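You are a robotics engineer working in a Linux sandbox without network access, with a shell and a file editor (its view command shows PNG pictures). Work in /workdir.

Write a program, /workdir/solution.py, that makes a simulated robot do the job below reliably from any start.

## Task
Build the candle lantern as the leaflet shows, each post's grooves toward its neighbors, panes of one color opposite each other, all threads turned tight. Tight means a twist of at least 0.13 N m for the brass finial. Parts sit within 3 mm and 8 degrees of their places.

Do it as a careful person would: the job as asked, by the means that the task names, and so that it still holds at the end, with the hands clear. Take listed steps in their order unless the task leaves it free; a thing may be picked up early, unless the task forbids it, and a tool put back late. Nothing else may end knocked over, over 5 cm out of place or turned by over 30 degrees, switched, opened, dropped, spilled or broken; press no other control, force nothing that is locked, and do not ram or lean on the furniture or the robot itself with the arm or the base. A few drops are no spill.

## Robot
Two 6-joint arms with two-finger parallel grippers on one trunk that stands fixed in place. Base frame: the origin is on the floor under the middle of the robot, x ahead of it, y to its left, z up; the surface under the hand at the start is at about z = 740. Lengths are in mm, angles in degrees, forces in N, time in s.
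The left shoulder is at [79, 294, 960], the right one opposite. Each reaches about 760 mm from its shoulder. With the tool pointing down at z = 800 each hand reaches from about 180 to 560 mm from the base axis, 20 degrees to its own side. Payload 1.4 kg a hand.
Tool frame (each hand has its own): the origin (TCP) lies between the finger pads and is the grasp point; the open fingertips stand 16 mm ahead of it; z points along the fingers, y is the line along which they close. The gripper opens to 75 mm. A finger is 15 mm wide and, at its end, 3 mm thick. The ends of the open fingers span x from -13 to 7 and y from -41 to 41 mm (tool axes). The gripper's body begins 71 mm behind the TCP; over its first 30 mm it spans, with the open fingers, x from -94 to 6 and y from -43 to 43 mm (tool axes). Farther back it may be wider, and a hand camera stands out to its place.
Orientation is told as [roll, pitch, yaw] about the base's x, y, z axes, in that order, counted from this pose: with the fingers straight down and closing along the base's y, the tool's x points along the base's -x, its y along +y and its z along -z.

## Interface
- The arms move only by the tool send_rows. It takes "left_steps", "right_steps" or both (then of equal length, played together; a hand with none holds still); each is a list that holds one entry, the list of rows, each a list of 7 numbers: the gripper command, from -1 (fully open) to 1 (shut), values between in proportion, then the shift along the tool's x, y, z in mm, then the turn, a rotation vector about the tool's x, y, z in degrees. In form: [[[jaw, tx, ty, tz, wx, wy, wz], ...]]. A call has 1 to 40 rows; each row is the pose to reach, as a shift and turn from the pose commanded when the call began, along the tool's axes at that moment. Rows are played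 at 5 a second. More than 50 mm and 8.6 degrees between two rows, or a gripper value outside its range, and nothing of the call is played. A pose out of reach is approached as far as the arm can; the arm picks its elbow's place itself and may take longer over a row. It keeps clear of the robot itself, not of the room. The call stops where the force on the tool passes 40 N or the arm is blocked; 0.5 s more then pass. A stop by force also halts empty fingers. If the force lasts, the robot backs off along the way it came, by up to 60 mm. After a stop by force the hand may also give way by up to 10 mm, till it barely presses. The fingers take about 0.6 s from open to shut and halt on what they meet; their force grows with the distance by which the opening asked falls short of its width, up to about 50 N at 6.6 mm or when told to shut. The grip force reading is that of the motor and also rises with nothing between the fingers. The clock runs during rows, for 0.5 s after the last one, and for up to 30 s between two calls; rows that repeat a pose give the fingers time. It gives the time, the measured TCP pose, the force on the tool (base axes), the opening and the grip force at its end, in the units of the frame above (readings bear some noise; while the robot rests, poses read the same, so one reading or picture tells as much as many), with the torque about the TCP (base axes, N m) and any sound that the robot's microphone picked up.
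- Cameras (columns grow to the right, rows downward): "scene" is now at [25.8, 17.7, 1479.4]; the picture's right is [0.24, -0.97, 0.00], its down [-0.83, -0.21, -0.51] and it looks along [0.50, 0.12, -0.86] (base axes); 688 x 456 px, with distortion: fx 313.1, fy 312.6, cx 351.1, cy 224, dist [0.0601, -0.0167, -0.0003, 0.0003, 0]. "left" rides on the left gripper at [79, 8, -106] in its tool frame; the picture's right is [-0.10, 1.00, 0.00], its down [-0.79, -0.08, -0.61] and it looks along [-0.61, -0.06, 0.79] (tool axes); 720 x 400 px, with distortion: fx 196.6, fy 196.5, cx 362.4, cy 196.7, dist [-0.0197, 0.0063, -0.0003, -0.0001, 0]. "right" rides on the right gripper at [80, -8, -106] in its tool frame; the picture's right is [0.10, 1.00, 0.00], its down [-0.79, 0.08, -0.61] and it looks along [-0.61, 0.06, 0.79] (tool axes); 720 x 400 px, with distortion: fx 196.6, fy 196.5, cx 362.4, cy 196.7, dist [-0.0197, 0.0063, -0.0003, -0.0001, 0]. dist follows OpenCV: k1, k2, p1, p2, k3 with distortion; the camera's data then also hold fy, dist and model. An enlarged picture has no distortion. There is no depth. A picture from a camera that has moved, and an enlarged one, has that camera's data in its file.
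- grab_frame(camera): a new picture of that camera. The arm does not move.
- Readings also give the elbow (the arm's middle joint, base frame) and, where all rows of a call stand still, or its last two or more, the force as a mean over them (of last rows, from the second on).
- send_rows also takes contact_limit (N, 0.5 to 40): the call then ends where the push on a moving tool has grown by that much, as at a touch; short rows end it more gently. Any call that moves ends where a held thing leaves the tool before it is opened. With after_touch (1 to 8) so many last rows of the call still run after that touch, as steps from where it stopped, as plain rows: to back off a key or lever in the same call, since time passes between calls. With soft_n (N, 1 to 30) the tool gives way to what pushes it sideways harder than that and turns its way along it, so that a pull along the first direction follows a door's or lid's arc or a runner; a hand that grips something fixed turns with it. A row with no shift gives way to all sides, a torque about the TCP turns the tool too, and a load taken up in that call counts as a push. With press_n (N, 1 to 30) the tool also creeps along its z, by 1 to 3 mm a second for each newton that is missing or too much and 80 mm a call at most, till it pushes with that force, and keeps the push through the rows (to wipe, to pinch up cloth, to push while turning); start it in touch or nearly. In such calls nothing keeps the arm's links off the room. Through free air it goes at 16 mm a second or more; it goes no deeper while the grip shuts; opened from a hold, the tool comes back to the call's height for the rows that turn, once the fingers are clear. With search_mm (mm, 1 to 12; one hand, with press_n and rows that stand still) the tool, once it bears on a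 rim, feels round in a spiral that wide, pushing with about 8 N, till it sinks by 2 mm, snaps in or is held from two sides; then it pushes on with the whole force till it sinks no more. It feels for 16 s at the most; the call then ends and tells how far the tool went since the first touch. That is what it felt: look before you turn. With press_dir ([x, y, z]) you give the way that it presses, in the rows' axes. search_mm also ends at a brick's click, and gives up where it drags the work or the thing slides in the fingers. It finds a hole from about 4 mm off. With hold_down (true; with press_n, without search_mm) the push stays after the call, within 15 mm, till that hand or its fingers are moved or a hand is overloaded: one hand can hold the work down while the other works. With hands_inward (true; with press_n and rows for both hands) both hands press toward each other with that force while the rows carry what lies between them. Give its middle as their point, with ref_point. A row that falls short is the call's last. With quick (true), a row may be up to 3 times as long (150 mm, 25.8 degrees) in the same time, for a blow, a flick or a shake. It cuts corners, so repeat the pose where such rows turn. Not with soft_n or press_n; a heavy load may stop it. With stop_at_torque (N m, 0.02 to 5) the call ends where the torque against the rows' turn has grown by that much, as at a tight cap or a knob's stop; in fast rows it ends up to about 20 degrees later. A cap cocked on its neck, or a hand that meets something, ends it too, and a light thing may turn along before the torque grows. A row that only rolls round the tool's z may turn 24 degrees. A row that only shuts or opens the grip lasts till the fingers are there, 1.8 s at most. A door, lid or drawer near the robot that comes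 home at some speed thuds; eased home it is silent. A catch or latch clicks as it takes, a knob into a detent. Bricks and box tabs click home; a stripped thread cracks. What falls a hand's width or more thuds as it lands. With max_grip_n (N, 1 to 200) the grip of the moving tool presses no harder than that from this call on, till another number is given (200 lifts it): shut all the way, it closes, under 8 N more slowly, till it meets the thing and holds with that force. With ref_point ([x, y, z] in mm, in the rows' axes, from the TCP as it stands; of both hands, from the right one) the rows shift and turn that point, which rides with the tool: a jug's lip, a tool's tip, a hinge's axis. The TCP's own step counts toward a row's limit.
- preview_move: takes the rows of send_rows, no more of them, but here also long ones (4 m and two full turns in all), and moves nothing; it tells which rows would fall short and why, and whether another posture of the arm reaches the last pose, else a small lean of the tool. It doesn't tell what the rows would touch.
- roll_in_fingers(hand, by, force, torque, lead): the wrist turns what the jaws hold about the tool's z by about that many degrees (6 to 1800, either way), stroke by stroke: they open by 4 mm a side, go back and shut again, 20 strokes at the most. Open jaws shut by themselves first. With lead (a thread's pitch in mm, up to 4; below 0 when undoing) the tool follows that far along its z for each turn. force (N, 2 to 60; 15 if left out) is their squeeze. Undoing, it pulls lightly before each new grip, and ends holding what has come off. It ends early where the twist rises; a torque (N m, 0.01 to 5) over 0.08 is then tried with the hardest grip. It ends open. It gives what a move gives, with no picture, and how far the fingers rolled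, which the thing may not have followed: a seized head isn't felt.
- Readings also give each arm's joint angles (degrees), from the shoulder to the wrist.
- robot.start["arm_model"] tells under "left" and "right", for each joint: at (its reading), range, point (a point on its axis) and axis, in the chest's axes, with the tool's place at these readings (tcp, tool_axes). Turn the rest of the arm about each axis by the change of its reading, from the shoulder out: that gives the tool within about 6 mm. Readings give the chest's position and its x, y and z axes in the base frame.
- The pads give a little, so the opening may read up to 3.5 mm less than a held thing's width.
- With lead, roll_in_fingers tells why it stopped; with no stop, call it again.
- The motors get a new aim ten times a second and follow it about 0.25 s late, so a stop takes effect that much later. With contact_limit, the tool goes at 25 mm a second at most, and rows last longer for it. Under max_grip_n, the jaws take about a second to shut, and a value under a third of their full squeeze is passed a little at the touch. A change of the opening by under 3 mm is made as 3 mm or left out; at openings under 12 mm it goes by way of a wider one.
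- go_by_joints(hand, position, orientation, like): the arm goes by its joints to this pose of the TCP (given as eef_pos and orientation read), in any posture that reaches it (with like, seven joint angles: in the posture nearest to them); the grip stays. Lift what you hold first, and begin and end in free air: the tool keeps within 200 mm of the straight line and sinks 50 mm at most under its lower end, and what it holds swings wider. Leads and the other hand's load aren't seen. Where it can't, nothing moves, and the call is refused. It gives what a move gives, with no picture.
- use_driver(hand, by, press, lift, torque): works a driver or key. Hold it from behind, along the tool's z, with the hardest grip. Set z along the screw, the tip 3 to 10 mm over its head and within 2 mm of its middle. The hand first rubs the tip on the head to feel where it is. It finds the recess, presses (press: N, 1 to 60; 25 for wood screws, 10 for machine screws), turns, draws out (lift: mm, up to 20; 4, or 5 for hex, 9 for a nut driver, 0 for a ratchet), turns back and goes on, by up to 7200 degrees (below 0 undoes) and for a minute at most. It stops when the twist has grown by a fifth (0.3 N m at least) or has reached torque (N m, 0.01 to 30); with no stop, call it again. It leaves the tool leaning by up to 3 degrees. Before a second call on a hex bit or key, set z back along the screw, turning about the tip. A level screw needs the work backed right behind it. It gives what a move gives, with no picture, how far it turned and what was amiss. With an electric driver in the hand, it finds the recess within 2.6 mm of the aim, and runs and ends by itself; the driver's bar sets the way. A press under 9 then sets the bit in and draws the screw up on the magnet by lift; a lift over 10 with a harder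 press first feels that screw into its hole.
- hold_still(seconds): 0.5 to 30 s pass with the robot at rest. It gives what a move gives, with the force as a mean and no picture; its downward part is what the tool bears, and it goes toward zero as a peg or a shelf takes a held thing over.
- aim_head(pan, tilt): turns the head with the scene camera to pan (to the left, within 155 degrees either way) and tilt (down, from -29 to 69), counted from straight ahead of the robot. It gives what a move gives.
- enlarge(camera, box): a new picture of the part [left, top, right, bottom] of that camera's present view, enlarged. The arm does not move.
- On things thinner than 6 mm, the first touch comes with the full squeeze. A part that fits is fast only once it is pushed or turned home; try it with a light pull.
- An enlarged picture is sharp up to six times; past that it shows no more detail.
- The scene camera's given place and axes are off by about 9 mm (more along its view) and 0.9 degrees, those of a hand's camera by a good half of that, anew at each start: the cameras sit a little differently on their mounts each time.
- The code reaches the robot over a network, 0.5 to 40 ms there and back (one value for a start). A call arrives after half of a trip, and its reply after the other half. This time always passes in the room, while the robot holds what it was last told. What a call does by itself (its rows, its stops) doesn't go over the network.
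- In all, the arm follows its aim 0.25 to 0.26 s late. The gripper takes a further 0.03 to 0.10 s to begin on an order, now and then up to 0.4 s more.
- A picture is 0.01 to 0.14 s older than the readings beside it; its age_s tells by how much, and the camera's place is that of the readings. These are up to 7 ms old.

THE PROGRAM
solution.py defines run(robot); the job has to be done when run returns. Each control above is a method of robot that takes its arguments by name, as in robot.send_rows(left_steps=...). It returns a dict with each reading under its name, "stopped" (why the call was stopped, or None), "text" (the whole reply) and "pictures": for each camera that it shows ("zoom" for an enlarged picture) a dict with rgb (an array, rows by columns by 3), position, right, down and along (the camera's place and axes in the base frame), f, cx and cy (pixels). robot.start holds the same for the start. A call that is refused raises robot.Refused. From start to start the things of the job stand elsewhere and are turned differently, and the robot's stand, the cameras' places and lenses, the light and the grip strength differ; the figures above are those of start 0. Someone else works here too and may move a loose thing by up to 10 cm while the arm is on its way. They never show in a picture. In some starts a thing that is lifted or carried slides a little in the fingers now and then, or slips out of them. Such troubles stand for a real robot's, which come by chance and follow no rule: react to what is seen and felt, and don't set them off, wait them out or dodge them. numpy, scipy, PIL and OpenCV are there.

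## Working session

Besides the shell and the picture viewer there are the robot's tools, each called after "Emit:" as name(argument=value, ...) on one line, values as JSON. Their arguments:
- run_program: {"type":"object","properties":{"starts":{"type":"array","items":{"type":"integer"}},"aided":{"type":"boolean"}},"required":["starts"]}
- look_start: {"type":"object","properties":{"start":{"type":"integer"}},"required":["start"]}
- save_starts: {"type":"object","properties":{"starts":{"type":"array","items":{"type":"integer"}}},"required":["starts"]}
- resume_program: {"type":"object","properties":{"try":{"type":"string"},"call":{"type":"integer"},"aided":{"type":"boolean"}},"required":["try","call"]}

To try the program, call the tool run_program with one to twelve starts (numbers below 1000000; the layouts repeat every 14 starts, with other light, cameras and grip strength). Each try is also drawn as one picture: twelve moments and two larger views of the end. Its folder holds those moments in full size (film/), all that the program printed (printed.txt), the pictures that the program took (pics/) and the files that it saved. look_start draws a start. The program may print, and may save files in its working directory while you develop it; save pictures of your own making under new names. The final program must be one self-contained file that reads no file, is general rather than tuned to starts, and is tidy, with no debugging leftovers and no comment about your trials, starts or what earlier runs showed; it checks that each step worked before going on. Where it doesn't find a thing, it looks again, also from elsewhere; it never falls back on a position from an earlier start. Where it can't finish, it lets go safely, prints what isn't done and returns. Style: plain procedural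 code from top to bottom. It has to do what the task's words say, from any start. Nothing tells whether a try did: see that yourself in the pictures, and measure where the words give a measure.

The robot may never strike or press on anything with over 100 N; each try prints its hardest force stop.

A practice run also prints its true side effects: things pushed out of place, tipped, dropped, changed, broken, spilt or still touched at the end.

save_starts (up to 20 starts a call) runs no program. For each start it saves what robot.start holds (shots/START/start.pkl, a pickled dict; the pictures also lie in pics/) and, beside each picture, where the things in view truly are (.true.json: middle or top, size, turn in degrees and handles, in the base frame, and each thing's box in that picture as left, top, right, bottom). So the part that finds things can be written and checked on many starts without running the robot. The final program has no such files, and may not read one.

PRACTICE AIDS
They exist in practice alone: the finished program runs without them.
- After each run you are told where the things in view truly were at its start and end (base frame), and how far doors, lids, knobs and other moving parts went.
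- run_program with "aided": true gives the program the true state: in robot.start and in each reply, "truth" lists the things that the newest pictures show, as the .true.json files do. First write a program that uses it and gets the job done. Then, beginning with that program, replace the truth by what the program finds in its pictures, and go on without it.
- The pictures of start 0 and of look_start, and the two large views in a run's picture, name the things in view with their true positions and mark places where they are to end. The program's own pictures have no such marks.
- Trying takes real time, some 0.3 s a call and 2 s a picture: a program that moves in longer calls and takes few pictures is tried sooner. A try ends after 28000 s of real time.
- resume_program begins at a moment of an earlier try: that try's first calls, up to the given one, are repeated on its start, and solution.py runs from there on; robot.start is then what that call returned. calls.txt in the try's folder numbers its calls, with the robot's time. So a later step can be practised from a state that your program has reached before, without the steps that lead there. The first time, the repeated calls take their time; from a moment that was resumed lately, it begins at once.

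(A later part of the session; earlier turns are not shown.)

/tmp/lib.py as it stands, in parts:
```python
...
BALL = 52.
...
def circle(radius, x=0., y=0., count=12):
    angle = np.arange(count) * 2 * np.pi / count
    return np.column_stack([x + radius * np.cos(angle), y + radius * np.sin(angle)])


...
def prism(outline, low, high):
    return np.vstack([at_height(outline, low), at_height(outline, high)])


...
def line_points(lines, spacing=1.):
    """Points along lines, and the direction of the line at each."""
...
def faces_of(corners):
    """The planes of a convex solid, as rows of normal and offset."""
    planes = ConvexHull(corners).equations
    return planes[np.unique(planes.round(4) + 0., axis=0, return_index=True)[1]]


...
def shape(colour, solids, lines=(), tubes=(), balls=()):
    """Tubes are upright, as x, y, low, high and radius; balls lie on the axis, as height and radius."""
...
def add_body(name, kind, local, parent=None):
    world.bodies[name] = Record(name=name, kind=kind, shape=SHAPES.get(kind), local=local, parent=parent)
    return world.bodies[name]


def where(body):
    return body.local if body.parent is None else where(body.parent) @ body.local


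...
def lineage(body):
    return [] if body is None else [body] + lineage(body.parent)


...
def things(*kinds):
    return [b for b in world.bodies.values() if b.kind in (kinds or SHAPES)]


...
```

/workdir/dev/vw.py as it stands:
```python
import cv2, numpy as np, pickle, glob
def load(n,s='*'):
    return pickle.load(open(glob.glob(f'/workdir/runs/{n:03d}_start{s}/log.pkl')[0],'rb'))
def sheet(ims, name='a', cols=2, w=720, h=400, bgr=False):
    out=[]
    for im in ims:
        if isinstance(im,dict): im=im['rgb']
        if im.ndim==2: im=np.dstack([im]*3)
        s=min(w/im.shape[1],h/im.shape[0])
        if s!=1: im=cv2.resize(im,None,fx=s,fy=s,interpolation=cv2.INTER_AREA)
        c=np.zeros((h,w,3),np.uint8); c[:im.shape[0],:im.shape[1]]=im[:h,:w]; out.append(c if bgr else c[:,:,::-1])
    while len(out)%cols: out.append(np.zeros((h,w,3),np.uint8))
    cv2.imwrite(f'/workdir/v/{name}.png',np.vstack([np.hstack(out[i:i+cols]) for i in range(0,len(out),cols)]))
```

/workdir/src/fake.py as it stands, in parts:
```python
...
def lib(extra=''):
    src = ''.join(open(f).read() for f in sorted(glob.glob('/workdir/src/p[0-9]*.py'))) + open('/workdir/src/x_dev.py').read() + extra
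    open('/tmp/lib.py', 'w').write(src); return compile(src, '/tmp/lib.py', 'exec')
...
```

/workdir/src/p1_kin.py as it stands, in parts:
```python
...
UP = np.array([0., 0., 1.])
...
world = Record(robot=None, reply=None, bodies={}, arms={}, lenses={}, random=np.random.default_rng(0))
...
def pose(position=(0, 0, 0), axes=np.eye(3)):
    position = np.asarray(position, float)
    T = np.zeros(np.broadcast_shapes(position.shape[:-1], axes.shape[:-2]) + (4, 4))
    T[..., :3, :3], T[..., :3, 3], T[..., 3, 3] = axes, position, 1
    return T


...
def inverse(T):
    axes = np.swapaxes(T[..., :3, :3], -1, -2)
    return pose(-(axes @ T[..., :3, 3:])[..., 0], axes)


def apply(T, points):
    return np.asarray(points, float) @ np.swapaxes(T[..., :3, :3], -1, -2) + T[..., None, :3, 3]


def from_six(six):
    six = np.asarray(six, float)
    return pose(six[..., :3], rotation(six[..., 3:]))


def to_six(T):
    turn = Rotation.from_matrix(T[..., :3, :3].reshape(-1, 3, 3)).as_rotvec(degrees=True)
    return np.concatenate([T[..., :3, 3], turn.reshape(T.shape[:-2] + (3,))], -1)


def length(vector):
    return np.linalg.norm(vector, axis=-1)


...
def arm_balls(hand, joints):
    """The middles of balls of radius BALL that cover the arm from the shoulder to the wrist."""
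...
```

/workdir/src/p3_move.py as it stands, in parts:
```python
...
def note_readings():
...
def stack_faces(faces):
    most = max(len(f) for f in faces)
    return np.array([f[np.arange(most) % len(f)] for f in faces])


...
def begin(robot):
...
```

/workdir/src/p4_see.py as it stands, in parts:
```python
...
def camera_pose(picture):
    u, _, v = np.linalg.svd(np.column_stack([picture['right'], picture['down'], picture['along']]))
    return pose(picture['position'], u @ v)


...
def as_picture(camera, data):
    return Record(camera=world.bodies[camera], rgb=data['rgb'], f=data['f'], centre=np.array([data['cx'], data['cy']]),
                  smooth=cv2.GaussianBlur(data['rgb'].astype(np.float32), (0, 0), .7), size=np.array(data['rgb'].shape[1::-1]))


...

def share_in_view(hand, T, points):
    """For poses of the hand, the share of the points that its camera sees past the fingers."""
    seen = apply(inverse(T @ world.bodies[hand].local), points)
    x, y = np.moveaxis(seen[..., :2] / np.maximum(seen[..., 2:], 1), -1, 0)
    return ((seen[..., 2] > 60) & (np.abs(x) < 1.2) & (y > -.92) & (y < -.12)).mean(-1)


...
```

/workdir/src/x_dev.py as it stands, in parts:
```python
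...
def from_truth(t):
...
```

Emit:
run_program(starts=[14,15,16,18,20,22,24,26], aided=true)

```text
start 14: the program ran to its end; ended at 72 s after 55 calls; force stops 0; side effects: none; picture: runs/012_start14/film.png
truly, at the start (base frame, mm): lantern base middle [500.0, 213.0, 820.0], turned -87.0 degrees; grooved post middle [552.0, 37.0, 814.0], turned -85.0 degrees; grooved post middle [556.0, -13.0, 814.0], turned -85.0 degrees; grooved post middle [561.0, -62.0, 814.0], turned -85.0 degrees; grooved post middle [565.0, -112.0, 814.0], turned -85.0 degrees; candle cup middle [604.0, 373.0, 749.0], turned -162.0 degrees; pillar candle middle [349.0, 234.0, 774.0], turned 71.0 degrees; pink pane middle [370.0, 373.0, 808.0], turned -53.0 degrees; teal pane middle [442.0, 427.0, 808.0], turned -53.0 degrees; pink pane middle [410.0, 403.0, 808.0], turned -53.0 degrees; teal pane middle [482.0, 456.0, 808.0], turned -53.0 degrees; top frame middle [356.0, -18.0, 745.0], turned -120.0 degrees; brass finial middle [415.0, -203.0, 752.0], turned -11.0 degrees; brass finial middle [615.0, 93.0, 752.0], turned 78.0 degrees; brass finial middle [497.0, -207.0, 752.0], turned 117.0 degrees; brass finial middle [669.0, -161.0, 752.0], turned -103.0 degrees
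truly, at the end (base frame, mm): lantern base middle [500.0, 213.0, 820.0], turned -87.0 degrees; grooved post middle [552.0, 37.0, 814.0], turned -85.0 degrees; grooved post middle [556.0, -13.0, 814.0], turned -85.0 degrees; grooved post middle [561.0, -62.0, 814.0], turned -85.0 degrees; grooved post middle [565.0, -112.0, 814.0], turned -85.0 degrees; candle cup middle [604.0, 373.0, 749.0], turned -162.0 degrees; pillar candle middle [349.0, 234.0, 774.0], turned 71.0 degrees; pink pane middle [370.0, 373.0, 808.0], turned -53.0 degrees; teal pane middle [442.0, 427.0, 808.0], turned -53.0 degrees; pink pane middle [410.0, 403.0, 808.0], turned -53.0 degrees; teal pane middle [482.0, 456.0, 808.0], turned -53.0 degrees; top frame middle [356.0, -18.0, 745.0], turned -120.0 degrees; brass finial middle [415.0, -203.0, 752.0], turned -11.0 degrees; brass finial middle [615.0, 93.0, 752.0], turned 78.0 degrees; brass finial middle [497.0, -207.0, 752.0], turned 117.0 degrees; brass finial middle [669.0, -161.0, 752.0], turned -103.0 degrees
aim_head pictures []
False (452, 688, 3)
[688 452] 551
[688 452] 590
[688 452] 612
[688 452] 1492
[688 452] 1586
[688 452] 2042
[688 452] 1344
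plan 0.1
plan 0.1
real 58 clock 72.2

start 15: the program ran to its end; ended at 71 s after 55 calls; force stops 0; side effects: none; picture: runs/012_start15/film.png
truly, at the start (base frame, mm): lantern base middle [401.0, 233.0, 820.0], turned -101.0 degrees; grooved post middle [513.0, 48.0, 814.0], turned -91.0 degrees; grooved post middle [513.0, -2.0, 814.0], turned -91.0 degrees; grooved post middle [512.0, -52.0, 814.0], turned -91.0 degrees; grooved post middle [512.0, -102.0, 814.0], turned -91.0 degrees; candle cup middle [355.0, 416.0, 749.0], turned 167.0 degrees; pillar candle middle [551.0, 306.0, 774.0], turned -147.0 degrees; pink pane middle [436.0, 419.0, 808.0], turned -77.0 degrees; teal pane middle [524.0, 440.0, 808.0], turned -77.0 degrees; pink pane middle [485.0, 430.0, 808.0], turned -77.0 degrees; teal pane middle [572.0, 451.0, 808.0], turned -77.0 degrees; top frame middle [297.0, 17.0, 745.0], turned 29.0 degrees; brass finial middle [580.0, -179.0, 752.0], turned -103.0 degrees; brass finial middle [219.0, 195.0, 752.0], turned -147.0 degrees; brass finial middle [548.0, 149.0, 752.0], turned 161.0 degrees; brass finial middle [365.0, -193.0, 752.0], turned -101.0 degrees
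truly, at the end (base frame, mm): lantern base middle [401.0, 233.0, 820.0], turned -101.0 degrees; grooved post middle [513.0, 48.0, 814.0], turned -91.0 degrees; grooved post middle [513.0, -2.0, 814.0], turned -91.0 degrees; grooved post middle [512.0, -52.0, 814.0], turned -91.0 degrees; grooved post middle [512.0, -102.0, 814.0], turned -91.0 degrees; candle cup middle [355.0, 416.0, 749.0], turned 167.0 degrees; pillar candle middle [551.0, 306.0, 774.0], turned -147.0 degrees; pink pane middle [436.0, 419.0, 808.0], turned -77.0 degrees; teal pane middle [524.0, 440.0, 808.0], turned -77.0 degrees; pink pane middle [485.0, 430.0, 808.0], turned -77.0 degrees; teal pane middle [572.0, 451.0, 808.0], turned -77.0 degrees; top frame middle [297.0, 17.0, 745.0], turned 29.0 degrees; brass finial middle [580.0, -179.0, 752.0], turned -103.0 degrees; brass finial middle [219.0, 195.0, 752.0], turned -147.0 degrees; brass finial middle [548.0, 149.0, 752.0], turned 161.0 degrees; brass finial middle [365.0, -193.0, 752.0], turned -101.0 degrees
aim_head pictures []
False (452, 688, 3)
[688 452] 553
[688 452] 592
[688 452] 612
[688 452] 1262
[688 452] 1496
[688 452] 1640
[688 452] 1429
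plan 0.1
plan 0.1
real 57 clock 71.3

start 16: the program ran to its end; ended at 72 s after 55 calls; force stops 0; side effects: none; picture: runs/012_start16/film.png
truly, at the start (base frame, mm): lantern base middle [549.0, 161.0, 820.0], turned 162.0 degrees; grooved post middle [492.0, -31.0, 814.0], turned -76.0 degrees; grooved post middle [504.0, -80.0, 814.0], turned -76.0 degrees; grooved post middle [516.0, -128.0, 814.0], turned -76.0 degrees; grooved post middle [529.0, -177.0, 814.0], turned -76.0 degrees; candle cup middle [402.0, 99.0, 749.0], turned -118.0 degrees; pillar candle middle [617.0, -24.0, 774.0], turned -141.0 degrees; pink pane middle [279.0, 323.0, 808.0], turned -86.0 degrees; teal pane middle [369.0, 330.0, 808.0], turned -86.0 degrees; pink pane middle [329.0, 327.0, 808.0], turned -86.0 degrees; teal pane middle [419.0, 333.0, 808.0], turned -86.0 degrees; top frame middle [378.0, -382.0, 745.0], turned -92.0 degrees; brass finial middle [528.0, -282.0, 752.0], turned 38.0 degrees; brass finial middle [356.0, -205.0, 752.0], turned -63.0 degrees; brass finial middle [368.0, 7.0, 752.0], turned -160.0 degrees; brass finial middle [670.0, -237.0, 752.0], turned -174.0 degrees
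truly, at the end (base frame, mm): lantern base middle [549.0, 161.0, 820.0], turned 162.0 degrees; grooved post middle [492.0, -31.0, 814.0], turned -76.0 degrees; grooved post middle [504.0, -80.0, 814.0], turned -76.0 degrees; grooved post middle [516.0, -128.0, 814.0], turned -76.0 degrees; grooved post middle [529.0, -177.0, 814.0], turned -76.0 degrees; candle cup middle [402.0, 99.0, 749.0], turned -118.0 degrees; pillar candle middle [617.0, -24.0, 774.0], turned -141.0 degrees; pink pane middle [279.0, 323.0, 808.0], turned -86.0 degrees; teal pane middle [369.0, 330.0, 808.0], turned -86.0 degrees; pink pane middle [329.0, 327.0, 808.0], turned -86.0 degrees; teal pane middle [419.0, 333.0, 808.0], turned -86.0 degrees; top frame middle [378.0, -382.0, 745.0], turned -92.0 degrees; brass finial middle [528.0, -282.0, 752.0], turned 38.0 degrees; brass finial middle [356.0, -205.0, 752.0], turned -63.0 degrees; brass finial middle [368.0, 7.0, 752.0], turned -160.0 degrees; brass finial middle [670.0, -237.0, 752.0], turned -174.0 degrees
aim_head pictures []
False (452, 688, 3)
[688 452] 552
[688 452] 591
[688 452] 612
[688 452] 1325
[688 452] 1743
[688 452] 1728
[688 452] 1367
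plan 0.1
plan 0.1
real 58 clock 72.1

start 18: the program ran to its end; ended at 70 s after 55 calls; force stops 0; side effects: none; picture: runs/012_start18/film.png
truly, at the start (base frame, mm): lantern base middle [572.0, 217.0, 820.0], turned -98.0 degrees; grooved post middle [498.0, 55.0, 814.0], turned -99.0 degrees; grooved post middle [490.0, 6.0, 814.0], turned -99.0 degrees; grooved post middle [482.0, -44.0, 814.0], turned -99.0 degrees; grooved post middle [475.0, -93.0, 814.0], turned -99.0 degrees; candle cup middle [394.0, 228.0, 749.0], turned 153.0 degrees; pillar candle middle [395.0, 352.0, 774.0], turned -137.0 degrees; pink pane middle [468.0, 434.0, 808.0], turned -91.0 degrees; teal pane middle [558.0, 432.0, 808.0], turned -91.0 degrees; pink pane middle [518.0, 433.0, 808.0], turned -91.0 degrees; teal pane middle [608.0, 431.0, 808.0], turned -91.0 degrees; top frame middle [337.0, -47.0, 745.0], turned -100.0 degrees; brass finial middle [486.0, -163.0, 752.0], turned 43.0 degrees; brass finial middle [386.0, -275.0, 752.0], turned -130.0 degrees; brass finial middle [592.0, 104.0, 752.0], turned 13.0 degrees; brass finial middle [446.0, 127.0, 752.0], turned 101.0 degrees
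truly, at the end (base frame, mm): lantern base middle [572.0, 217.0, 820.0], turned -98.0 degrees; grooved post middle [498.0, 55.0, 814.0], turned -99.0 degrees; grooved post middle [490.0, 6.0, 814.0], turned -99.0 degrees; grooved post middle [482.0, -44.0, 814.0], turned -99.0 degrees; grooved post middle [475.0, -93.0, 814.0], turned -99.0 degrees; candle cup middle [394.0, 228.0, 749.0], turned 153.0 degrees; pillar candle middle [395.0, 352.0, 774.0], turned -137.0 degrees; pink pane middle [468.0, 434.0, 808.0], turned -91.0 degrees; teal pane middle [558.0, 432.0, 808.0], turned -91.0 degrees; pink pane middle [518.0, 433.0, 808.0], turned -91.0 degrees; teal pane middle [608.0, 431.0, 808.0], turned -91.0 degrees; top frame middle [337.0, -47.0, 745.0], turned -100.0 degrees; brass finial middle [486.0, -163.0, 752.0], turned 43.0 degrees; brass finial middle [386.0, -275.0, 752.0], turned -130.0 degrees; brass finial middle [592.0, 104.0, 752.0], turned 13.0 degrees; brass finial middle [446.0, 127.0, 752.0], turned 101.0 degrees
aim_head pictures []
False (452, 688, 3)
[688 452] 552
[688 452] 591
[688 452] 612
[688 452] 1426
[688 452] 1701
[688 452] 1948
[688 452] 1511
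plan 0.1
plan 0.1
real 55 clock 70.3

start 20: the program ran to its end; ended at 71 s after 55 calls; force stops 0; side effects: none; picture: runs/012_start20/film.png
truly, at the start (base frame, mm): lantern base middle [385.0, 246.0, 820.0], turned -3.0 degrees; grooved post middle [545.0, -7.0, 814.0], turned -93.0 degrees; grooved post middle [542.0, -57.0, 814.0], turned -93.0 degrees; grooved post middle [540.0, -107.0, 814.0], turned -93.0 degrees; grooved post middle [537.0, -157.0, 814.0], turned -93.0 degrees; candle cup middle [540.0, 168.0, 749.0], turned 8.0 degrees; pillar candle middle [520.0, 303.0, 774.0], turned 137.0 degrees; pink pane middle [356.0, 421.0, 808.0], turned -58.0 degrees; teal pane middle [432.0, 469.0, 808.0], turned -58.0 degrees; pink pane middle [398.0, 448.0, 808.0], turned -58.0 degrees; teal pane middle [474.0, 496.0, 808.0], turned -58.0 degrees; top frame middle [380.0, 42.0, 745.0], turned -119.0 degrees; brass finial middle [471.0, -175.0, 752.0], turned -176.0 degrees; brass finial middle [393.0, -123.0, 752.0], turned -155.0 degrees; brass finial middle [640.0, -149.0, 752.0], turned -150.0 degrees; brass finial middle [537.0, -299.0, 752.0], turned 43.0 degrees
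truly, at the end (base frame, mm): lantern base middle [385.0, 246.0, 820.0], turned -3.0 degrees; grooved post middle [545.0, -7.0, 814.0], turned -93.0 degrees; grooved post middle [542.0, -57.0, 814.0], turned -93.0 degrees; grooved post middle [540.0, -107.0, 814.0], turned -93.0 degrees; grooved post middle [537.0, -157.0, 814.0], turned -93.0 degrees; candle cup middle [540.0, 168.0, 749.0], turned 8.0 degrees; pillar candle middle [520.0, 303.0, 774.0], turned 137.0 degrees; pink pane middle [356.0, 421.0, 808.0], turned -58.0 degrees; teal pane middle [432.0, 469.0, 808.0], turned -58.0 degrees; pink pane middle [398.0, 448.0, 808.0], turned -58.0 degrees; teal pane middle [474.0, 496.0, 808.0], turned -58.0 degrees; top frame middle [380.0, 42.0, 745.0], turned -119.0 degrees; brass finial middle [471.0, -175.0, 752.0], turned -176.0 degrees; brass finial middle [393.0, -123.0, 752.0], turned -155.0 degrees; brass finial middle [640.0, -149.0, 752.0], turned -150.0 degrees; brass finial middle [537.0, -299.0, 752.0], turned 43.0 degrees
aim_head pictures []
False (452, 688, 3)
[688 452] 552
[688 452] 590
[688 452] 612
[688 452] 1317
[688 452] 1587
[688 452] 1665
[688 452] 1298
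plan 0.1
plan 0.1
real 55 clock 70.9

start 22: the program ran to its end; ended at 70 s after 55 calls; force stops 0; side effects: none; picture: runs/012_start22/film.png
truly, at the start (base frame, mm): lantern base middle [452.0, -3.0, 820.0], turned 28.0 degrees; grooved post middle [484.0, -216.0, 814.0], turned -135.0 degrees; grooved post middle [449.0, -251.0, 814.0], turned -135.0 degrees; grooved post middle [414.0, -286.0, 814.0], turned -135.0 degrees; grooved post middle [378.0, -322.0, 814.0], turned -135.0 degrees; candle cup middle [527.0, 170.0, 749.0], turned -65.0 degrees; pillar candle middle [589.0, 97.0, 774.0], turned -176.0 degrees; pink pane middle [676.0, 180.0, 808.0], turned -137.0 degrees; teal pane middle [737.0, 114.0, 808.0], turned -137.0 degrees; pink pane middle [710.0, 143.0, 808.0], turned -137.0 degrees; teal pane middle [771.0, 77.0, 808.0], turned -137.0 degrees; top frame middle [630.0, -103.0, 745.0], turned -137.0 degrees; brass finial middle [549.0, -262.0, 752.0], turned -54.0 degrees; brass finial middle [309.0, -297.0, 752.0], turned 71.0 degrees; brass finial middle [354.0, -241.0, 752.0], turned -80.0 degrees; brass finial middle [367.0, -88.0, 752.0], turned 34.0 degrees
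truly, at the end (base frame, mm): lantern base middle [452.0, -3.0, 820.0], turned 28.0 degrees; grooved post middle [484.0, -216.0, 814.0], turned -135.0 degrees; grooved post middle [449.0, -251.0, 814.0], turned -135.0 degrees; grooved post middle [414.0, -286.0, 814.0], turned -135.0 degrees; grooved post middle [378.0, -322.0, 814.0], turned -135.0 degrees; candle cup middle [527.0, 170.0, 749.0], turned -65.0 degrees; pillar candle middle [589.0, 97.0, 774.0], turned -176.0 degrees; pink pane middle [676.0, 180.0, 808.0], turned -137.0 degrees; teal pane middle [737.0, 114.0, 808.0], turned -137.0 degrees; pink pane middle [710.0, 143.0, 808.0], turned -137.0 degrees; teal pane middle [771.0, 77.0, 808.0], turned -137.0 degrees; top frame middle [630.0, -103.0, 745.0], turned -137.0 degrees; brass finial middle [549.0, -262.0, 752.0], turned -54.0 degrees; brass finial middle [309.0, -297.0, 752.0], turned 71.0 degrees; brass finial middle [354.0, -241.0, 752.0], turned -80.0 degrees; brass finial middle [367.0, -88.0, 752.0], turned 34.0 degrees
aim_head pictures []
False (452, 688, 3)
[688 452] 553
[688 452] 591
[688 452] 612
[688 452] 1279
[688 452] 2005
[688 452] 1378
[688 452] 1631
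plan 0.1
plan 0.1
real 57 clock 69.9

start 24: the program ran to its end; ended at 71 s after 55 calls; force stops 0; side effects: none; picture: runs/012_start24/film.png
truly, at the start (base frame, mm): lantern base middle [523.0, 227.0, 820.0], turned -132.0 degrees; grooved post middle [642.0, 71.0, 814.0], turned -86.0 degrees; grooved post middle [646.0, 21.0, 814.0], turned -86.0 degrees; grooved post middle [650.0, -29.0, 814.0], turned -86.0 degrees; grooved post middle [654.0, -78.0, 814.0], turned -86.0 degrees; candle cup middle [636.0, 424.0, 749.0], turned 68.0 degrees; pillar candle middle [301.0, 248.0, 774.0], turned 84.0 degrees; pink pane middle [381.0, 461.0, 808.0], turned -70.0 degrees; teal pane middle [466.0, 492.0, 808.0], turned -70.0 degrees; pink pane middle [428.0, 478.0, 808.0], turned -70.0 degrees; teal pane middle [513.0, 509.0, 808.0], turned -70.0 degrees; top frame middle [387.0, -61.0, 745.0], turned 168.0 degrees; brass finial middle [553.0, 74.0, 752.0], turned -77.0 degrees; brass finial middle [566.0, -185.0, 752.0], turned 51.0 degrees; brass finial middle [618.0, -169.0, 752.0], turned 171.0 degrees; brass finial middle [493.0, -280.0, 752.0], turned -21.0 degrees
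truly, at the end (base frame, mm): lantern base middle [523.0, 227.0, 820.0], turned -132.0 degrees; grooved post middle [642.0, 71.0, 814.0], turned -86.0 degrees; grooved post middle [646.0, 21.0, 814.0], turned -86.0 degrees; grooved post middle [650.0, -29.0, 814.0], turned -86.0 degrees; grooved post middle [654.0, -78.0, 814.0], turned -86.0 degrees; candle cup middle [636.0, 424.0, 749.0], turned 68.0 degrees; pillar candle middle [301.0, 248.0, 774.0], turned 84.0 degrees; pink pane middle [381.0, 461.0, 808.0], turned -70.0 degrees; teal pane middle [466.0, 492.0, 808.0], turned -70.0 degrees; pink pane middle [428.0, 478.0, 808.0], turned -70.0 degrees; teal pane middle [513.0, 509.0, 808.0], turned -70.0 degrees; top frame middle [387.0, -61.0, 745.0], turned 168.0 degrees; brass finial middle [553.0, 74.0, 752.0], turned -77.0 degrees; brass finial middle [566.0, -185.0, 752.0], turned 51.0 degrees; brass finial middle [618.0, -169.0, 752.0], turned 171.0 degrees; brass finial middle [493.0, -280.0, 752.0], turned -21.0 degrees
aim_head pictures []
False (452, 688, 3)
[688 452] 552
[688 452] 591
[688 452] 612
[688 452] 1275
[688 452] 1758
[688 452] 1880
[688 452] 1381
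plan 0.1
plan 0.1
real 57 clock 71.3

start 26: the program ran to its end; ended at 67 s after 55 calls; force stops 0; side effects: none; picture: runs/012_start26/film.png
truly, at the start (base frame, mm): lantern base middle [538.0, 110.0, 820.0], turned -97.0 degrees; grooved post middle [536.0, -26.0, 814.0], turned -105.0 degrees; grooved post middle [523.0, -74.0, 814.0], turned -105.0 degrees; grooved post middle [510.0, -123.0, 814.0], turned -105.0 degrees; grooved post middle [497.0, -171.0, 814.0], turned -105.0 degrees; candle cup middle [628.0, 265.0, 749.0], turned -110.0 degrees; pillar candle middle [508.0, 232.0, 774.0], turned -51.0 degrees; pink pane middle [352.0, 385.0, 808.0], turned -89.0 degrees; teal pane middle [442.0, 387.0, 808.0], turned -89.0 degrees; pink pane middle [402.0, 386.0, 808.0], turned -89.0 degrees; teal pane middle [492.0, 388.0, 808.0], turned -89.0 degrees; top frame middle [368.0, 140.0, 745.0], turned 0.0 degrees; brass finial middle [459.0, -293.0, 752.0], turned -135.0 degrees; brass finial middle [399.0, 1.0, 752.0], turned 124.0 degrees; brass finial middle [390.0, -208.0, 752.0], turned 57.0 degrees; brass finial middle [726.0, -100.0, 752.0], turned -170.0 degrees
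truly, at the end (base frame, mm): lantern base middle [538.0, 110.0, 820.0], turned -97.0 degrees; grooved post middle [536.0, -26.0, 814.0], turned -105.0 degrees; grooved post middle [523.0, -74.0, 814.0], turned -105.0 degrees; grooved post middle [510.0, -123.0, 814.0], turned -105.0 degrees; grooved post middle [497.0, -171.0, 814.0], turned -105.0 degrees; candle cup middle [628.0, 265.0, 749.0], turned -110.0 degrees; pillar candle middle [508.0, 232.0, 774.0], turned -51.0 degrees; pink pane middle [352.0, 385.0, 808.0], turned -89.0 degrees; teal pane middle [442.0, 387.0, 808.0], turned -89.0 degrees; pink pane middle [402.0, 386.0, 808.0], turned -89.0 degrees; teal pane middle [492.0, 388.0, 808.0], turned -89.0 degrees; top frame middle [368.0, 140.0, 745.0], turned 0.0 degrees; brass finial middle [459.0, -293.0, 752.0], turned -135.0 degrees; brass finial middle [399.0, 1.0, 752.0], turned 124.0 degrees; brass finial middle [390.0, -208.0, 752.0], turned 57.0 degrees; brass finial middle [726.0, -100.0, 752.0], turned -170.0 degrees
aim_head pictures []
False (452, 688, 3)
[688 452] 552
[688 452] 591
[688 452] 612
[688 452] 1420
[688 452] 2004
[688 452] 1879
[688 452] 1444
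plan 0.1
plan 0.1
real 55 clock 67.5
```

```bash
cd /workdir; ls -la --time-style=full-iso runs/012*/log.pkl | cut -c20-
```

```text
agent 13687350 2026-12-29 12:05:19.098726727 +0000 runs/012_start14/log.pkl
agent 12419981 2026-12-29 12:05:18.031228002 +0000 runs/012_start15/log.pkl
agent 13361819 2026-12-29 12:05:34.594727293 +0000 runs/012_start16/log.pkl
agent 13233504 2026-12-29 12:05:29.806727119 +0000 runs/012_start18/log.pkl
agent 12956169 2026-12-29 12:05:30.754727153 +0000 runs/012_start20/log.pkl
agent 12977909 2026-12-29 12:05:19.378726737 +0000 runs/012_start22/log.pkl
agent 12558441 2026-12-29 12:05:30.938727160 +0000 runs/012_start24/log.pkl
agent 13990095 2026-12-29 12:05:17.090726654 +0000 runs/012_start26/log.pkl
```

```bash
cd /workdir
cd src; python - <<'E'
s=open('p4_see.py').read()
a,b=s.split("def share_in_view")
open('p6_cal.py','w').write("# ---------------------------------------------------------------- calibration\n\ndef share_in_view"+b)
a+='''def project(picture, seen):
    return seen[..., :2] / np.maximum(seen[..., 2:], 1.) * picture.f + picture.centre


def inside(picture, seen, border=3):
    pixels = project(picture, seen)
    return (seen[..., 2] > 25) & ((pixels > border) & (pixels < picture.size - 1 - border)).all(-1)


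def blockers(picture):
    """The faces of all solids that may hide something in this picture, in the camera's frame."""
    back, faces = inverse(where(picture.camera)), [np.array([[0, 0, 1., 1e6]])]
    for body in world.bodies.values():
        if body.shape:
            T = back @ where(body)
            seen = apply(T, body.shape.box)
            pixels = project(picture, seen)
            if (seen[:, 2] > 0).any() and (pixels.max(0) > 0).all() and (pixels.min(0) < picture.size).all():
                faces += [f @ inverse(T) for f in body.shape.faces]
    if picture.camera.parent is None:
        ball = faces_of(prism(circle(BALL, count=6), -BALL, BALL))
        for hand, arm in world.arms.items():
            faces += [ball @ pose(-middle) for middle in apply(back, arm_balls(hand, arm.joints))]
    return stack_faces(faces).astype(np.float32)


def unhidden(faces, seen):
    """Which points, given in the camera's frame, have a free line of sight."""
    slope = faces[..., :3] @ seen.T.astype(np.float32)
    slope[np.abs(slope) < 1e-6] = 1e-6
    cross = -(faces[..., 3:] + .3) / slope
    enter, leave = np.where(slope < 0, cross, -np.inf).max(1), np.where(slope > 0, cross, np.inf).min(1)
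    return ~((enter < leave) & (enter < 1) & (enter > .1)).any(0)


def outline(form, eye, spacing):
    """Points on the edges and silhouettes of a shape as seen from eye, and their directions."""
    stride, lines = max(int(spacing), 1), []
    for x, y, low, high, radius in form.tubes:
        toward = np.arctan2(eye[1] - y, eye[0] - x)
        aside = np.arccos(min(radius / np.hypot(eye[0] - x, eye[1] - y), 1))
        for angle in (toward - aside, toward + aside):
            lines.append(prism([(x + radius * np.cos(angle), y + radius * np.sin(angle))], low, high))
    for height, radius in form.balls:
        across = np.linalg.svd([eye - height * UP])[2][1:]
        points = circle(radius, count=20) @ across + height * UP
        lines += list(zip(points, np.roll(points, 1, 0)))
    points, ways = line_points(lines, stride)
    return np.vstack([form.points[stride // 2::stride], points]), np.vstack([form.ways[stride // 2::stride], ways])


def edges_in(picture, body, faces, pixels=7.):
    """The visible edge points of a body in the camera's frame, and the normals of the edges in the picture."""
    T = inverse(where(picture.camera)) @ where(body)
    spacing = min(pixels * length(apply(T, [body.shape.middle])[0]) / picture.f, body.shape.radius / 8)
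    points, ways = outline(body.shape, inverse(T)[:3, 3], spacing)
    seen, ways = apply(T, points), ways @ T[:3, :3].T
    shown = inside(picture, seen)
    seen, ways = seen[shown], ways[shown]
    along = project(picture, seen + .1 * ways) - project(picture, seen)
    shown = unhidden(faces, seen) & (length(along) > .015 * picture.f / length(seen))
    return seen[shown], (along[shown] / length(along[shown])[:, None])[:, ::-1] * (-1, 1)


def nearest_edges(picture, pixels, normals, spread):
    """How far along each normal the likeliest edge of the picture lies, and how clear it is (0 to 1)."""
    reach = int(np.ceil(2.5 * spread)) + 1
    steps = np.arange(-reach - 1, reach + 2)
    profile = 0
    for shift in range(-2, 3):
        grid = ((pixels + shift * normals[:, ::-1] * (1, -1))[:, None] + steps[:, None] * normals[:, None]).astype(np.float32)
        profile = profile + cv2.remap(picture.smooth, grid[..., 0], grid[..., 1], cv2.INTER_LINEAR, borderMode=cv2.BORDER_REPLICATE) / 5
    slope = length(profile[:, 2:] - profile[:, :-2]) / 2
    contrast = slope[:, 1:-1] / (cv2.blur(profile.mean(2), (9, 1), borderType=cv2.BORDER_REPLICATE)[:, 2:-2] + 25)
    peak = (slope[:, 1:-1] >= slope[:, :-2]) & (slope[:, 1:-1] > slope[:, 2:]) & (contrast > .012)
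    score = peak * np.sqrt(np.minimum(contrast, .15)) * np.exp(-.5 * (steps[2:-2] / spread) ** 2)
    i, j = np.arange(len(pixels)), score.argmax(1)
    a, b, c = slope[i, j], slope[i, j + 1], slope[i, j + 2]
    offset = steps[j + 2] + np.clip(.5 * (a - c) / np.minimum(a - 2 * b + c, -1e-6), -1, 1)
    return offset, peak[i, j] * np.minimum(contrast[i, j] / .06, 1)


def fit(pictures, bodies, freedom, spreads=(4, 3, 2, 1.5, 1.2)):
    """Moves the bodies named in freedom until the edges of the given bodies lie on those in the pictures.

    freedom holds, for each name, how far that body may be off along and about its own axes. Gives for each body the
    share of its edge points that fit and their number, and the covariance of the moves.
    """
    free = [world.bodies[name] for name in freedom]
    scale = np.concatenate([np.asarray(f, float) for f in freedom.values()])
    origins, moves = [b.local for b in free], np.zeros(len(scale))
    for spread in spreads:
        slopes, offsets, weights, owners = [np.zeros((0, len(scale)))], [[]], [[]], [[]]
        for picture in pictures:
            faces, back = blockers(picture), inverse(where(picture.camera))
            for index, body in enumerate(bodies):
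                seen, normals = edges_in(picture, body, faces)
                if len(seen) == 0:
                    continue
                offset, weight = nearest_edges(picture, project(picture, seen), normals, spread)
                pull = np.column_stack([normals, -(normals * seen[:, :2]).sum(1) / seen[:, 2]]) * picture.f / seen[:, 2:]
                slope = np.zeros((len(seen), len(free), 6))
                for k, mover in enumerate(free):
                    sign = any(b is mover for b in lineage(body)) - any(b is mover for b in lineage(picture.camera))
                    if sign:
                        T = back @ where(mover)
                        slope[:, k] = sign * np.hstack([pull @ T[:3, :3], np.radians(np.cross(seen - T[:3, 3], pull) @ T[:3, :3])])
                slopes.append(slope.reshape(len(seen), -1) * scale)
                offsets.append(offset)
                weights.append(weight)
                owners.append(np.full(len(seen), index))
        slopes, offsets, weights, owners = map(np.concatenate, (slopes, offsets, weights, owners))
        step = np.zeros(len(scale))
        for _ in range(5):
            trust = weights / (1 + (2 * (slopes @ step - offsets) / spread) ** 2) / max(spread, 2) ** 2
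            knowledge = slopes.T @ (trust[:, None] * slopes) + np.eye(len(scale))
            step = np.linalg.solve(knowledge, slopes.T @ (trust * offsets) - moves)
        moves += step
        for body, origin, six in zip(free, origins, (moves * scale).reshape(-1, 6)):
            body.local = origin @ from_six(six)
    good = (np.abs(slopes @ step - offsets) < 1) & (weights > 0)
    count = {b.name: int((owners == i).sum()) for i, b in enumerate(bodies)}
    share = {b.name: good[owners == i].sum() / max(count[b.name], 1) for i, b in enumerate(bodies)}
    return Record(share=share, count=count, overall=good.sum() / max(len(good), 1),
                  covariance=np.linalg.inv(knowledge) * np.outer(scale, scale))


'''
open('p4_see.py','w').write(a)
E
cat >> x_dev.py <<'E'
def draw(picture, bodies=None, scale=1, pixels=4):
    im = cv2.resize(picture.rgb, None, fx=scale, fy=scale, interpolation=cv2.INTER_CUBIC); faces = blockers(picture)
    for b in bodies or things():
        seen, n = edges_in(picture, b, faces, pixels)
        for x, y in np.round((project(picture, seen) + .5) * scale - .5).astype(int): im[y, x] = (0, 255, 255) if 'teal' not in b.kind else (255, 0, 0)
    return im
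E
cat >> fake.py <<'E'
import sys; sys.path.insert(0, '/workdir/dev')
from vw import sheet
import cv2, numpy as np
np.set_printoptions(precision=2, suppress=True, linewidth=170)
def load(run, start):
    d = pickle.load(open(f'/workdir/runs/{run:03d}_start{start}/log.pkl', 'rb'))
    for p in d['log']: p['rgb'] = cv2.imdecode(p['rgb'], 1)
    return d
class Rec:
    def __init__(s, d): s.start = d['start']
E
python - <<'E'
from fake import *
exec(lib())
d=load(12,14); L=d['log']; begin(Rec(d)); world.reply=L[0]['r']; note_readings()
add_body('scene','camera',camera_pose(L[0])); from_truth(L[1]['truth'] if len(L[1]['truth'])>15 else d['start']['truth'])
print([len(p['truth']) for p in L[:8]])
ims=[draw(as_picture('scene',p)) for p in L[:4]]
sheet(ims,'a',w=688,h=452)
E
```

```text
[16, 16, 16, 16, 16, 16, 16, 16]
```

View /workdir/v/a.png

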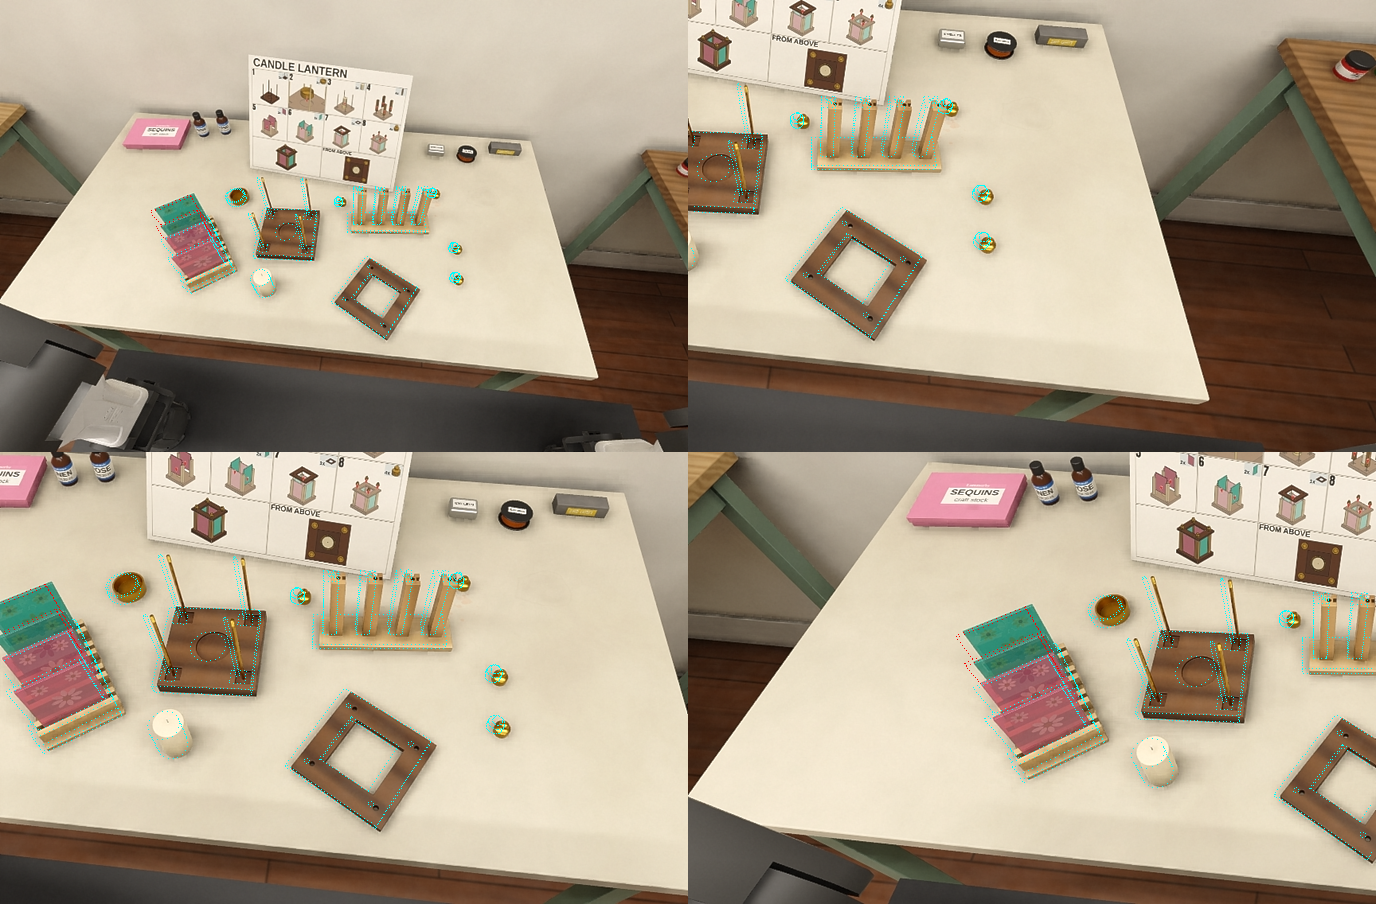

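```bash
cd /workdir/src; cat > /tmp/t.py <<'E'
from fake import *
exec(lib())
FLAT=lambda s,a:[s,s,1e-3,1e-3,1e-3,a]
st={}; ims=[]
for S in (14,15,16,18,20,22,24,26):
    d=load(12,S); L=d['log']; begin(Rec(d)); world.reply=L[0]['r']; note_readings()
    add_body('scene','camera',camera_pose(L[0])); from_truth(max([p['truth'] for p in L[:8]],key=len))
    P=[as_picture('scene',p) for p in L[:8]]; big=things('base','frame','holder','post')
    fr={'scene':[10,10,10,1,1,1]}; t=time.time()
    r=fit(P[:1],things(),fr,(8,6,4,3,2)); r=fit(P[1:4],things(),fr,(4,3,2))
    fr.update({n:FLAT(.5,.4) for n in ('base','frame','holder','rack')})
    r=fit(P[4:7],big,fr)
    r2=fit(P[7:],things('pink pane','teal pane','rack'),{**{b.name:[1,1,.01,3,.1,1] for b in things('pink pane','teal pane')},'rack':FLAT(3,2)})
    print(S,round(time.time()-t,1),to_six(inverse(camera_pose(L[0]))@where(world.bodies['scene'])),np.sqrt(np.diag(r.covariance))[:6],np.array(list(r.share.values())),np.array(list(r2.share.values())))
    if S in(14,18): ims+=[draw(p) for p in P[4:8]]
    for p in P[1:4]:
        back=inverse(where(p.camera)); faces=blockers(p)
        def cols(X):
            s=apply(back,X); s=s[inside(p,s)]; s=s[unhidden(faces,s)] if len(s) else s
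            u=project(p,s).round().astype(int); return p.smooth[u[:,1],u[:,0]]
        g=np.stack(np.meshgrid(np.arange(350,650,10),np.arange(-300,400,10),[740]),-1).reshape(-1,3)
        tc=cols(g); white=np.median(tc,0)
        def ft(c): l=np.log((c+8)/(white+8)); return np.column_stack([l.mean(1),l[:,0]-l[:,1],l[:,1]-l[:,2]])
        st.setdefault('table',{}).setdefault(S,[]).append(ft(tc))
        for b in things():
            X=b.shape.paint
            if b.kind in('candle','cup','finial'): X=X*[.8,.8,1]; X=X[X[:,2]>X[:,2].max()-.1] if b.kind!='finial' else X
            st.setdefault(b.kind,{}).setdefault(S,[]).append(ft(cols(apply(where(b),X))))
    print('   white',white)
for k,v in st.items():
    A=np.vstack([np.vstack(x) for x in v.values()]); M=np.array([np.median(np.vstack(x),0) for x in v.values() if len(np.vstack(x))])
    print('%-10s'%k,'p15',np.percentile(A,15,0),'p50',np.median(A,0),'p85',np.percentile(A,85,0),'per-start sd',M.std(0))
sheet(ims[:4],'a',w=688,h=452)
E
cp /tmp/t.py t_a.py; python t_a.py
```

```text
14 0.5 [-6.92 -6.61  2.43 -0.24 -0.2  -0.87] [1.02 0.93 0.37 0.06 0.07 0.09] [0.91 0.83 0.57 0.86 0.5  0.7  0.85] [0.61 0.73 0.86 0.96 0.9 ]
   white [224.31 211.2  185.13]
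15 0.5 [ 0.95 -5.34 -0.59 -0.08 -0.25  0.26] [1.   1.08 0.42 0.07 0.08 0.09] [0.92 0.9  0.65 0.84 1.   0.86 0.83] [0.55 0.8  0.82 0.71 0.67]
   white [225.44 220.51 200.5 ]
16 0.4 [ 1.9  -5.69  1.21 -2.08  0.01 -0.25] [0.87 1.01 0.48 0.06 0.06 0.06] [0.94 0.91 0.76 0.95 0.76 0.91 0.9 ] [0.59 0.73 0.74 0.7  0.56]
   white [217.56 206.83 186.93]
18 0.5 [ 5.9  -0.54 -1.6  -0.34 -0.88 -0.4 ] [0.97 0.88 0.35 0.06 0.07 0.08] [0.88 0.96 0.64 0.96 0.58 0.8  0.83] [0.5  0.48 0.72 0.7  0.68]
   white [200.77 200.77 189.09]
20 0.4 [ 9.13  9.88 -9.22 -0.07  0.54  1.08] [1.06 1.08 0.4  0.07 0.07 0.08] [0.93 0.96 0.89 0.94 0.84 0.95 0.97] [0.6  0.94 0.89 0.89 0.75]
   white [199.08 196.5  175.5 ]
22 0.5 [  4.47  -4.91 -14.42  -0.1   -0.05  -0.36] [1.05 0.91 0.44 0.05 0.07 0.09] [0.91 0.8  0.63 0.93 0.67 0.44 0.96] [0.46 0.94 0.84 0.62 0.68]
   white [185.76 173.93 151.82]
24 0.5 [ 0.77 -9.69  8.32 -0.6   0.99 -0.01] [1.1  1.17 0.44 0.08 0.07 0.08] [0.92 0.98 0.62 0.96 0.83 0.88 0.36] [0.54 0.75 0.62 0.75 0.66]
   white [213.61 204.73 187.35]
26 0.5 [ 3.96 -7.82 -5.41  0.41  0.26  0.05] [1.09 0.87 0.35 0.06 0.08 0.09] [0.9  0.95 0.66 0.81 0.65 0.95 0.86] [0.55 0.86 0.74 0.72 0.68]
   white [213.32 205.02 181.92]
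table      p15 [-0.11 -0.01 -0.01] p50 [-0.  0. -0.] p85 [0.03 0.01 0.02] per-start sd [0. 0. 0.]
base       p15 [-1.06  0.18  0.16] p50 [-0.82  0.27  0.24] p85 [-0.67  0.31  0.29] per-start sd [0.04 0.01 0.02]
frame      p15 [-1.    0.11  0.09] p50 [-0.81  0.24  0.19] p85 [-0.57  0.28  0.24] per-start sd [0.05 0.02 0.02]
cup        p15 [-1.59  0.33  1.39] p50 [-1.36  0.41  1.62] p85 [-1.16  0.53  1.86] per-start sd [0.11 0.05 0.12]
candle     p15 [ 0.02 -0.01 -0.01] p50 [ 0.09 -0.    0.  ] p85 [0.13 0.01 0.03] per-start sd [0.03 0.01 0.01]
finial     p15 [-0.98  0.1   0.48] p50 [-0.69  0.18  0.73] p85 [-0.26  0.25  1.09] per-start sd [0.04 0.01 0.03]
holder     p15 [-0.54  0.08  0.16] p50 [-0.4   0.12  0.23] p85 [-0.22  0.15  0.27] per-start sd [0.02 0.   0.01]
post       p15 [-0.61  0.11  0.16] p50 [-0.44  0.17  0.29] p85 [-0.3   0.21  0.37] per-start sd [0.04 0.01 0.02]
rack       p15 [-0.76  0.07  0.14] p50 [-0.45  0.11  0.2 ] p85 [-0.14  0.17  0.33] per-start sd [0.02 0.01 0.02]
pink pane  p15 [-0.63  0.23 -0.18] p50 [-0.48  0.39 -0.11] p85 [-0.29  0.5   0.  ] per-start sd [0.07 0.04 0.03]
teal pane  p15 [-0.78 -0.78  0.02] p50 [-0.62 -0.54  0.06] p85 [-0.34 -0.16  0.14] per-start sd [0.04 0.08 0.01]
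```

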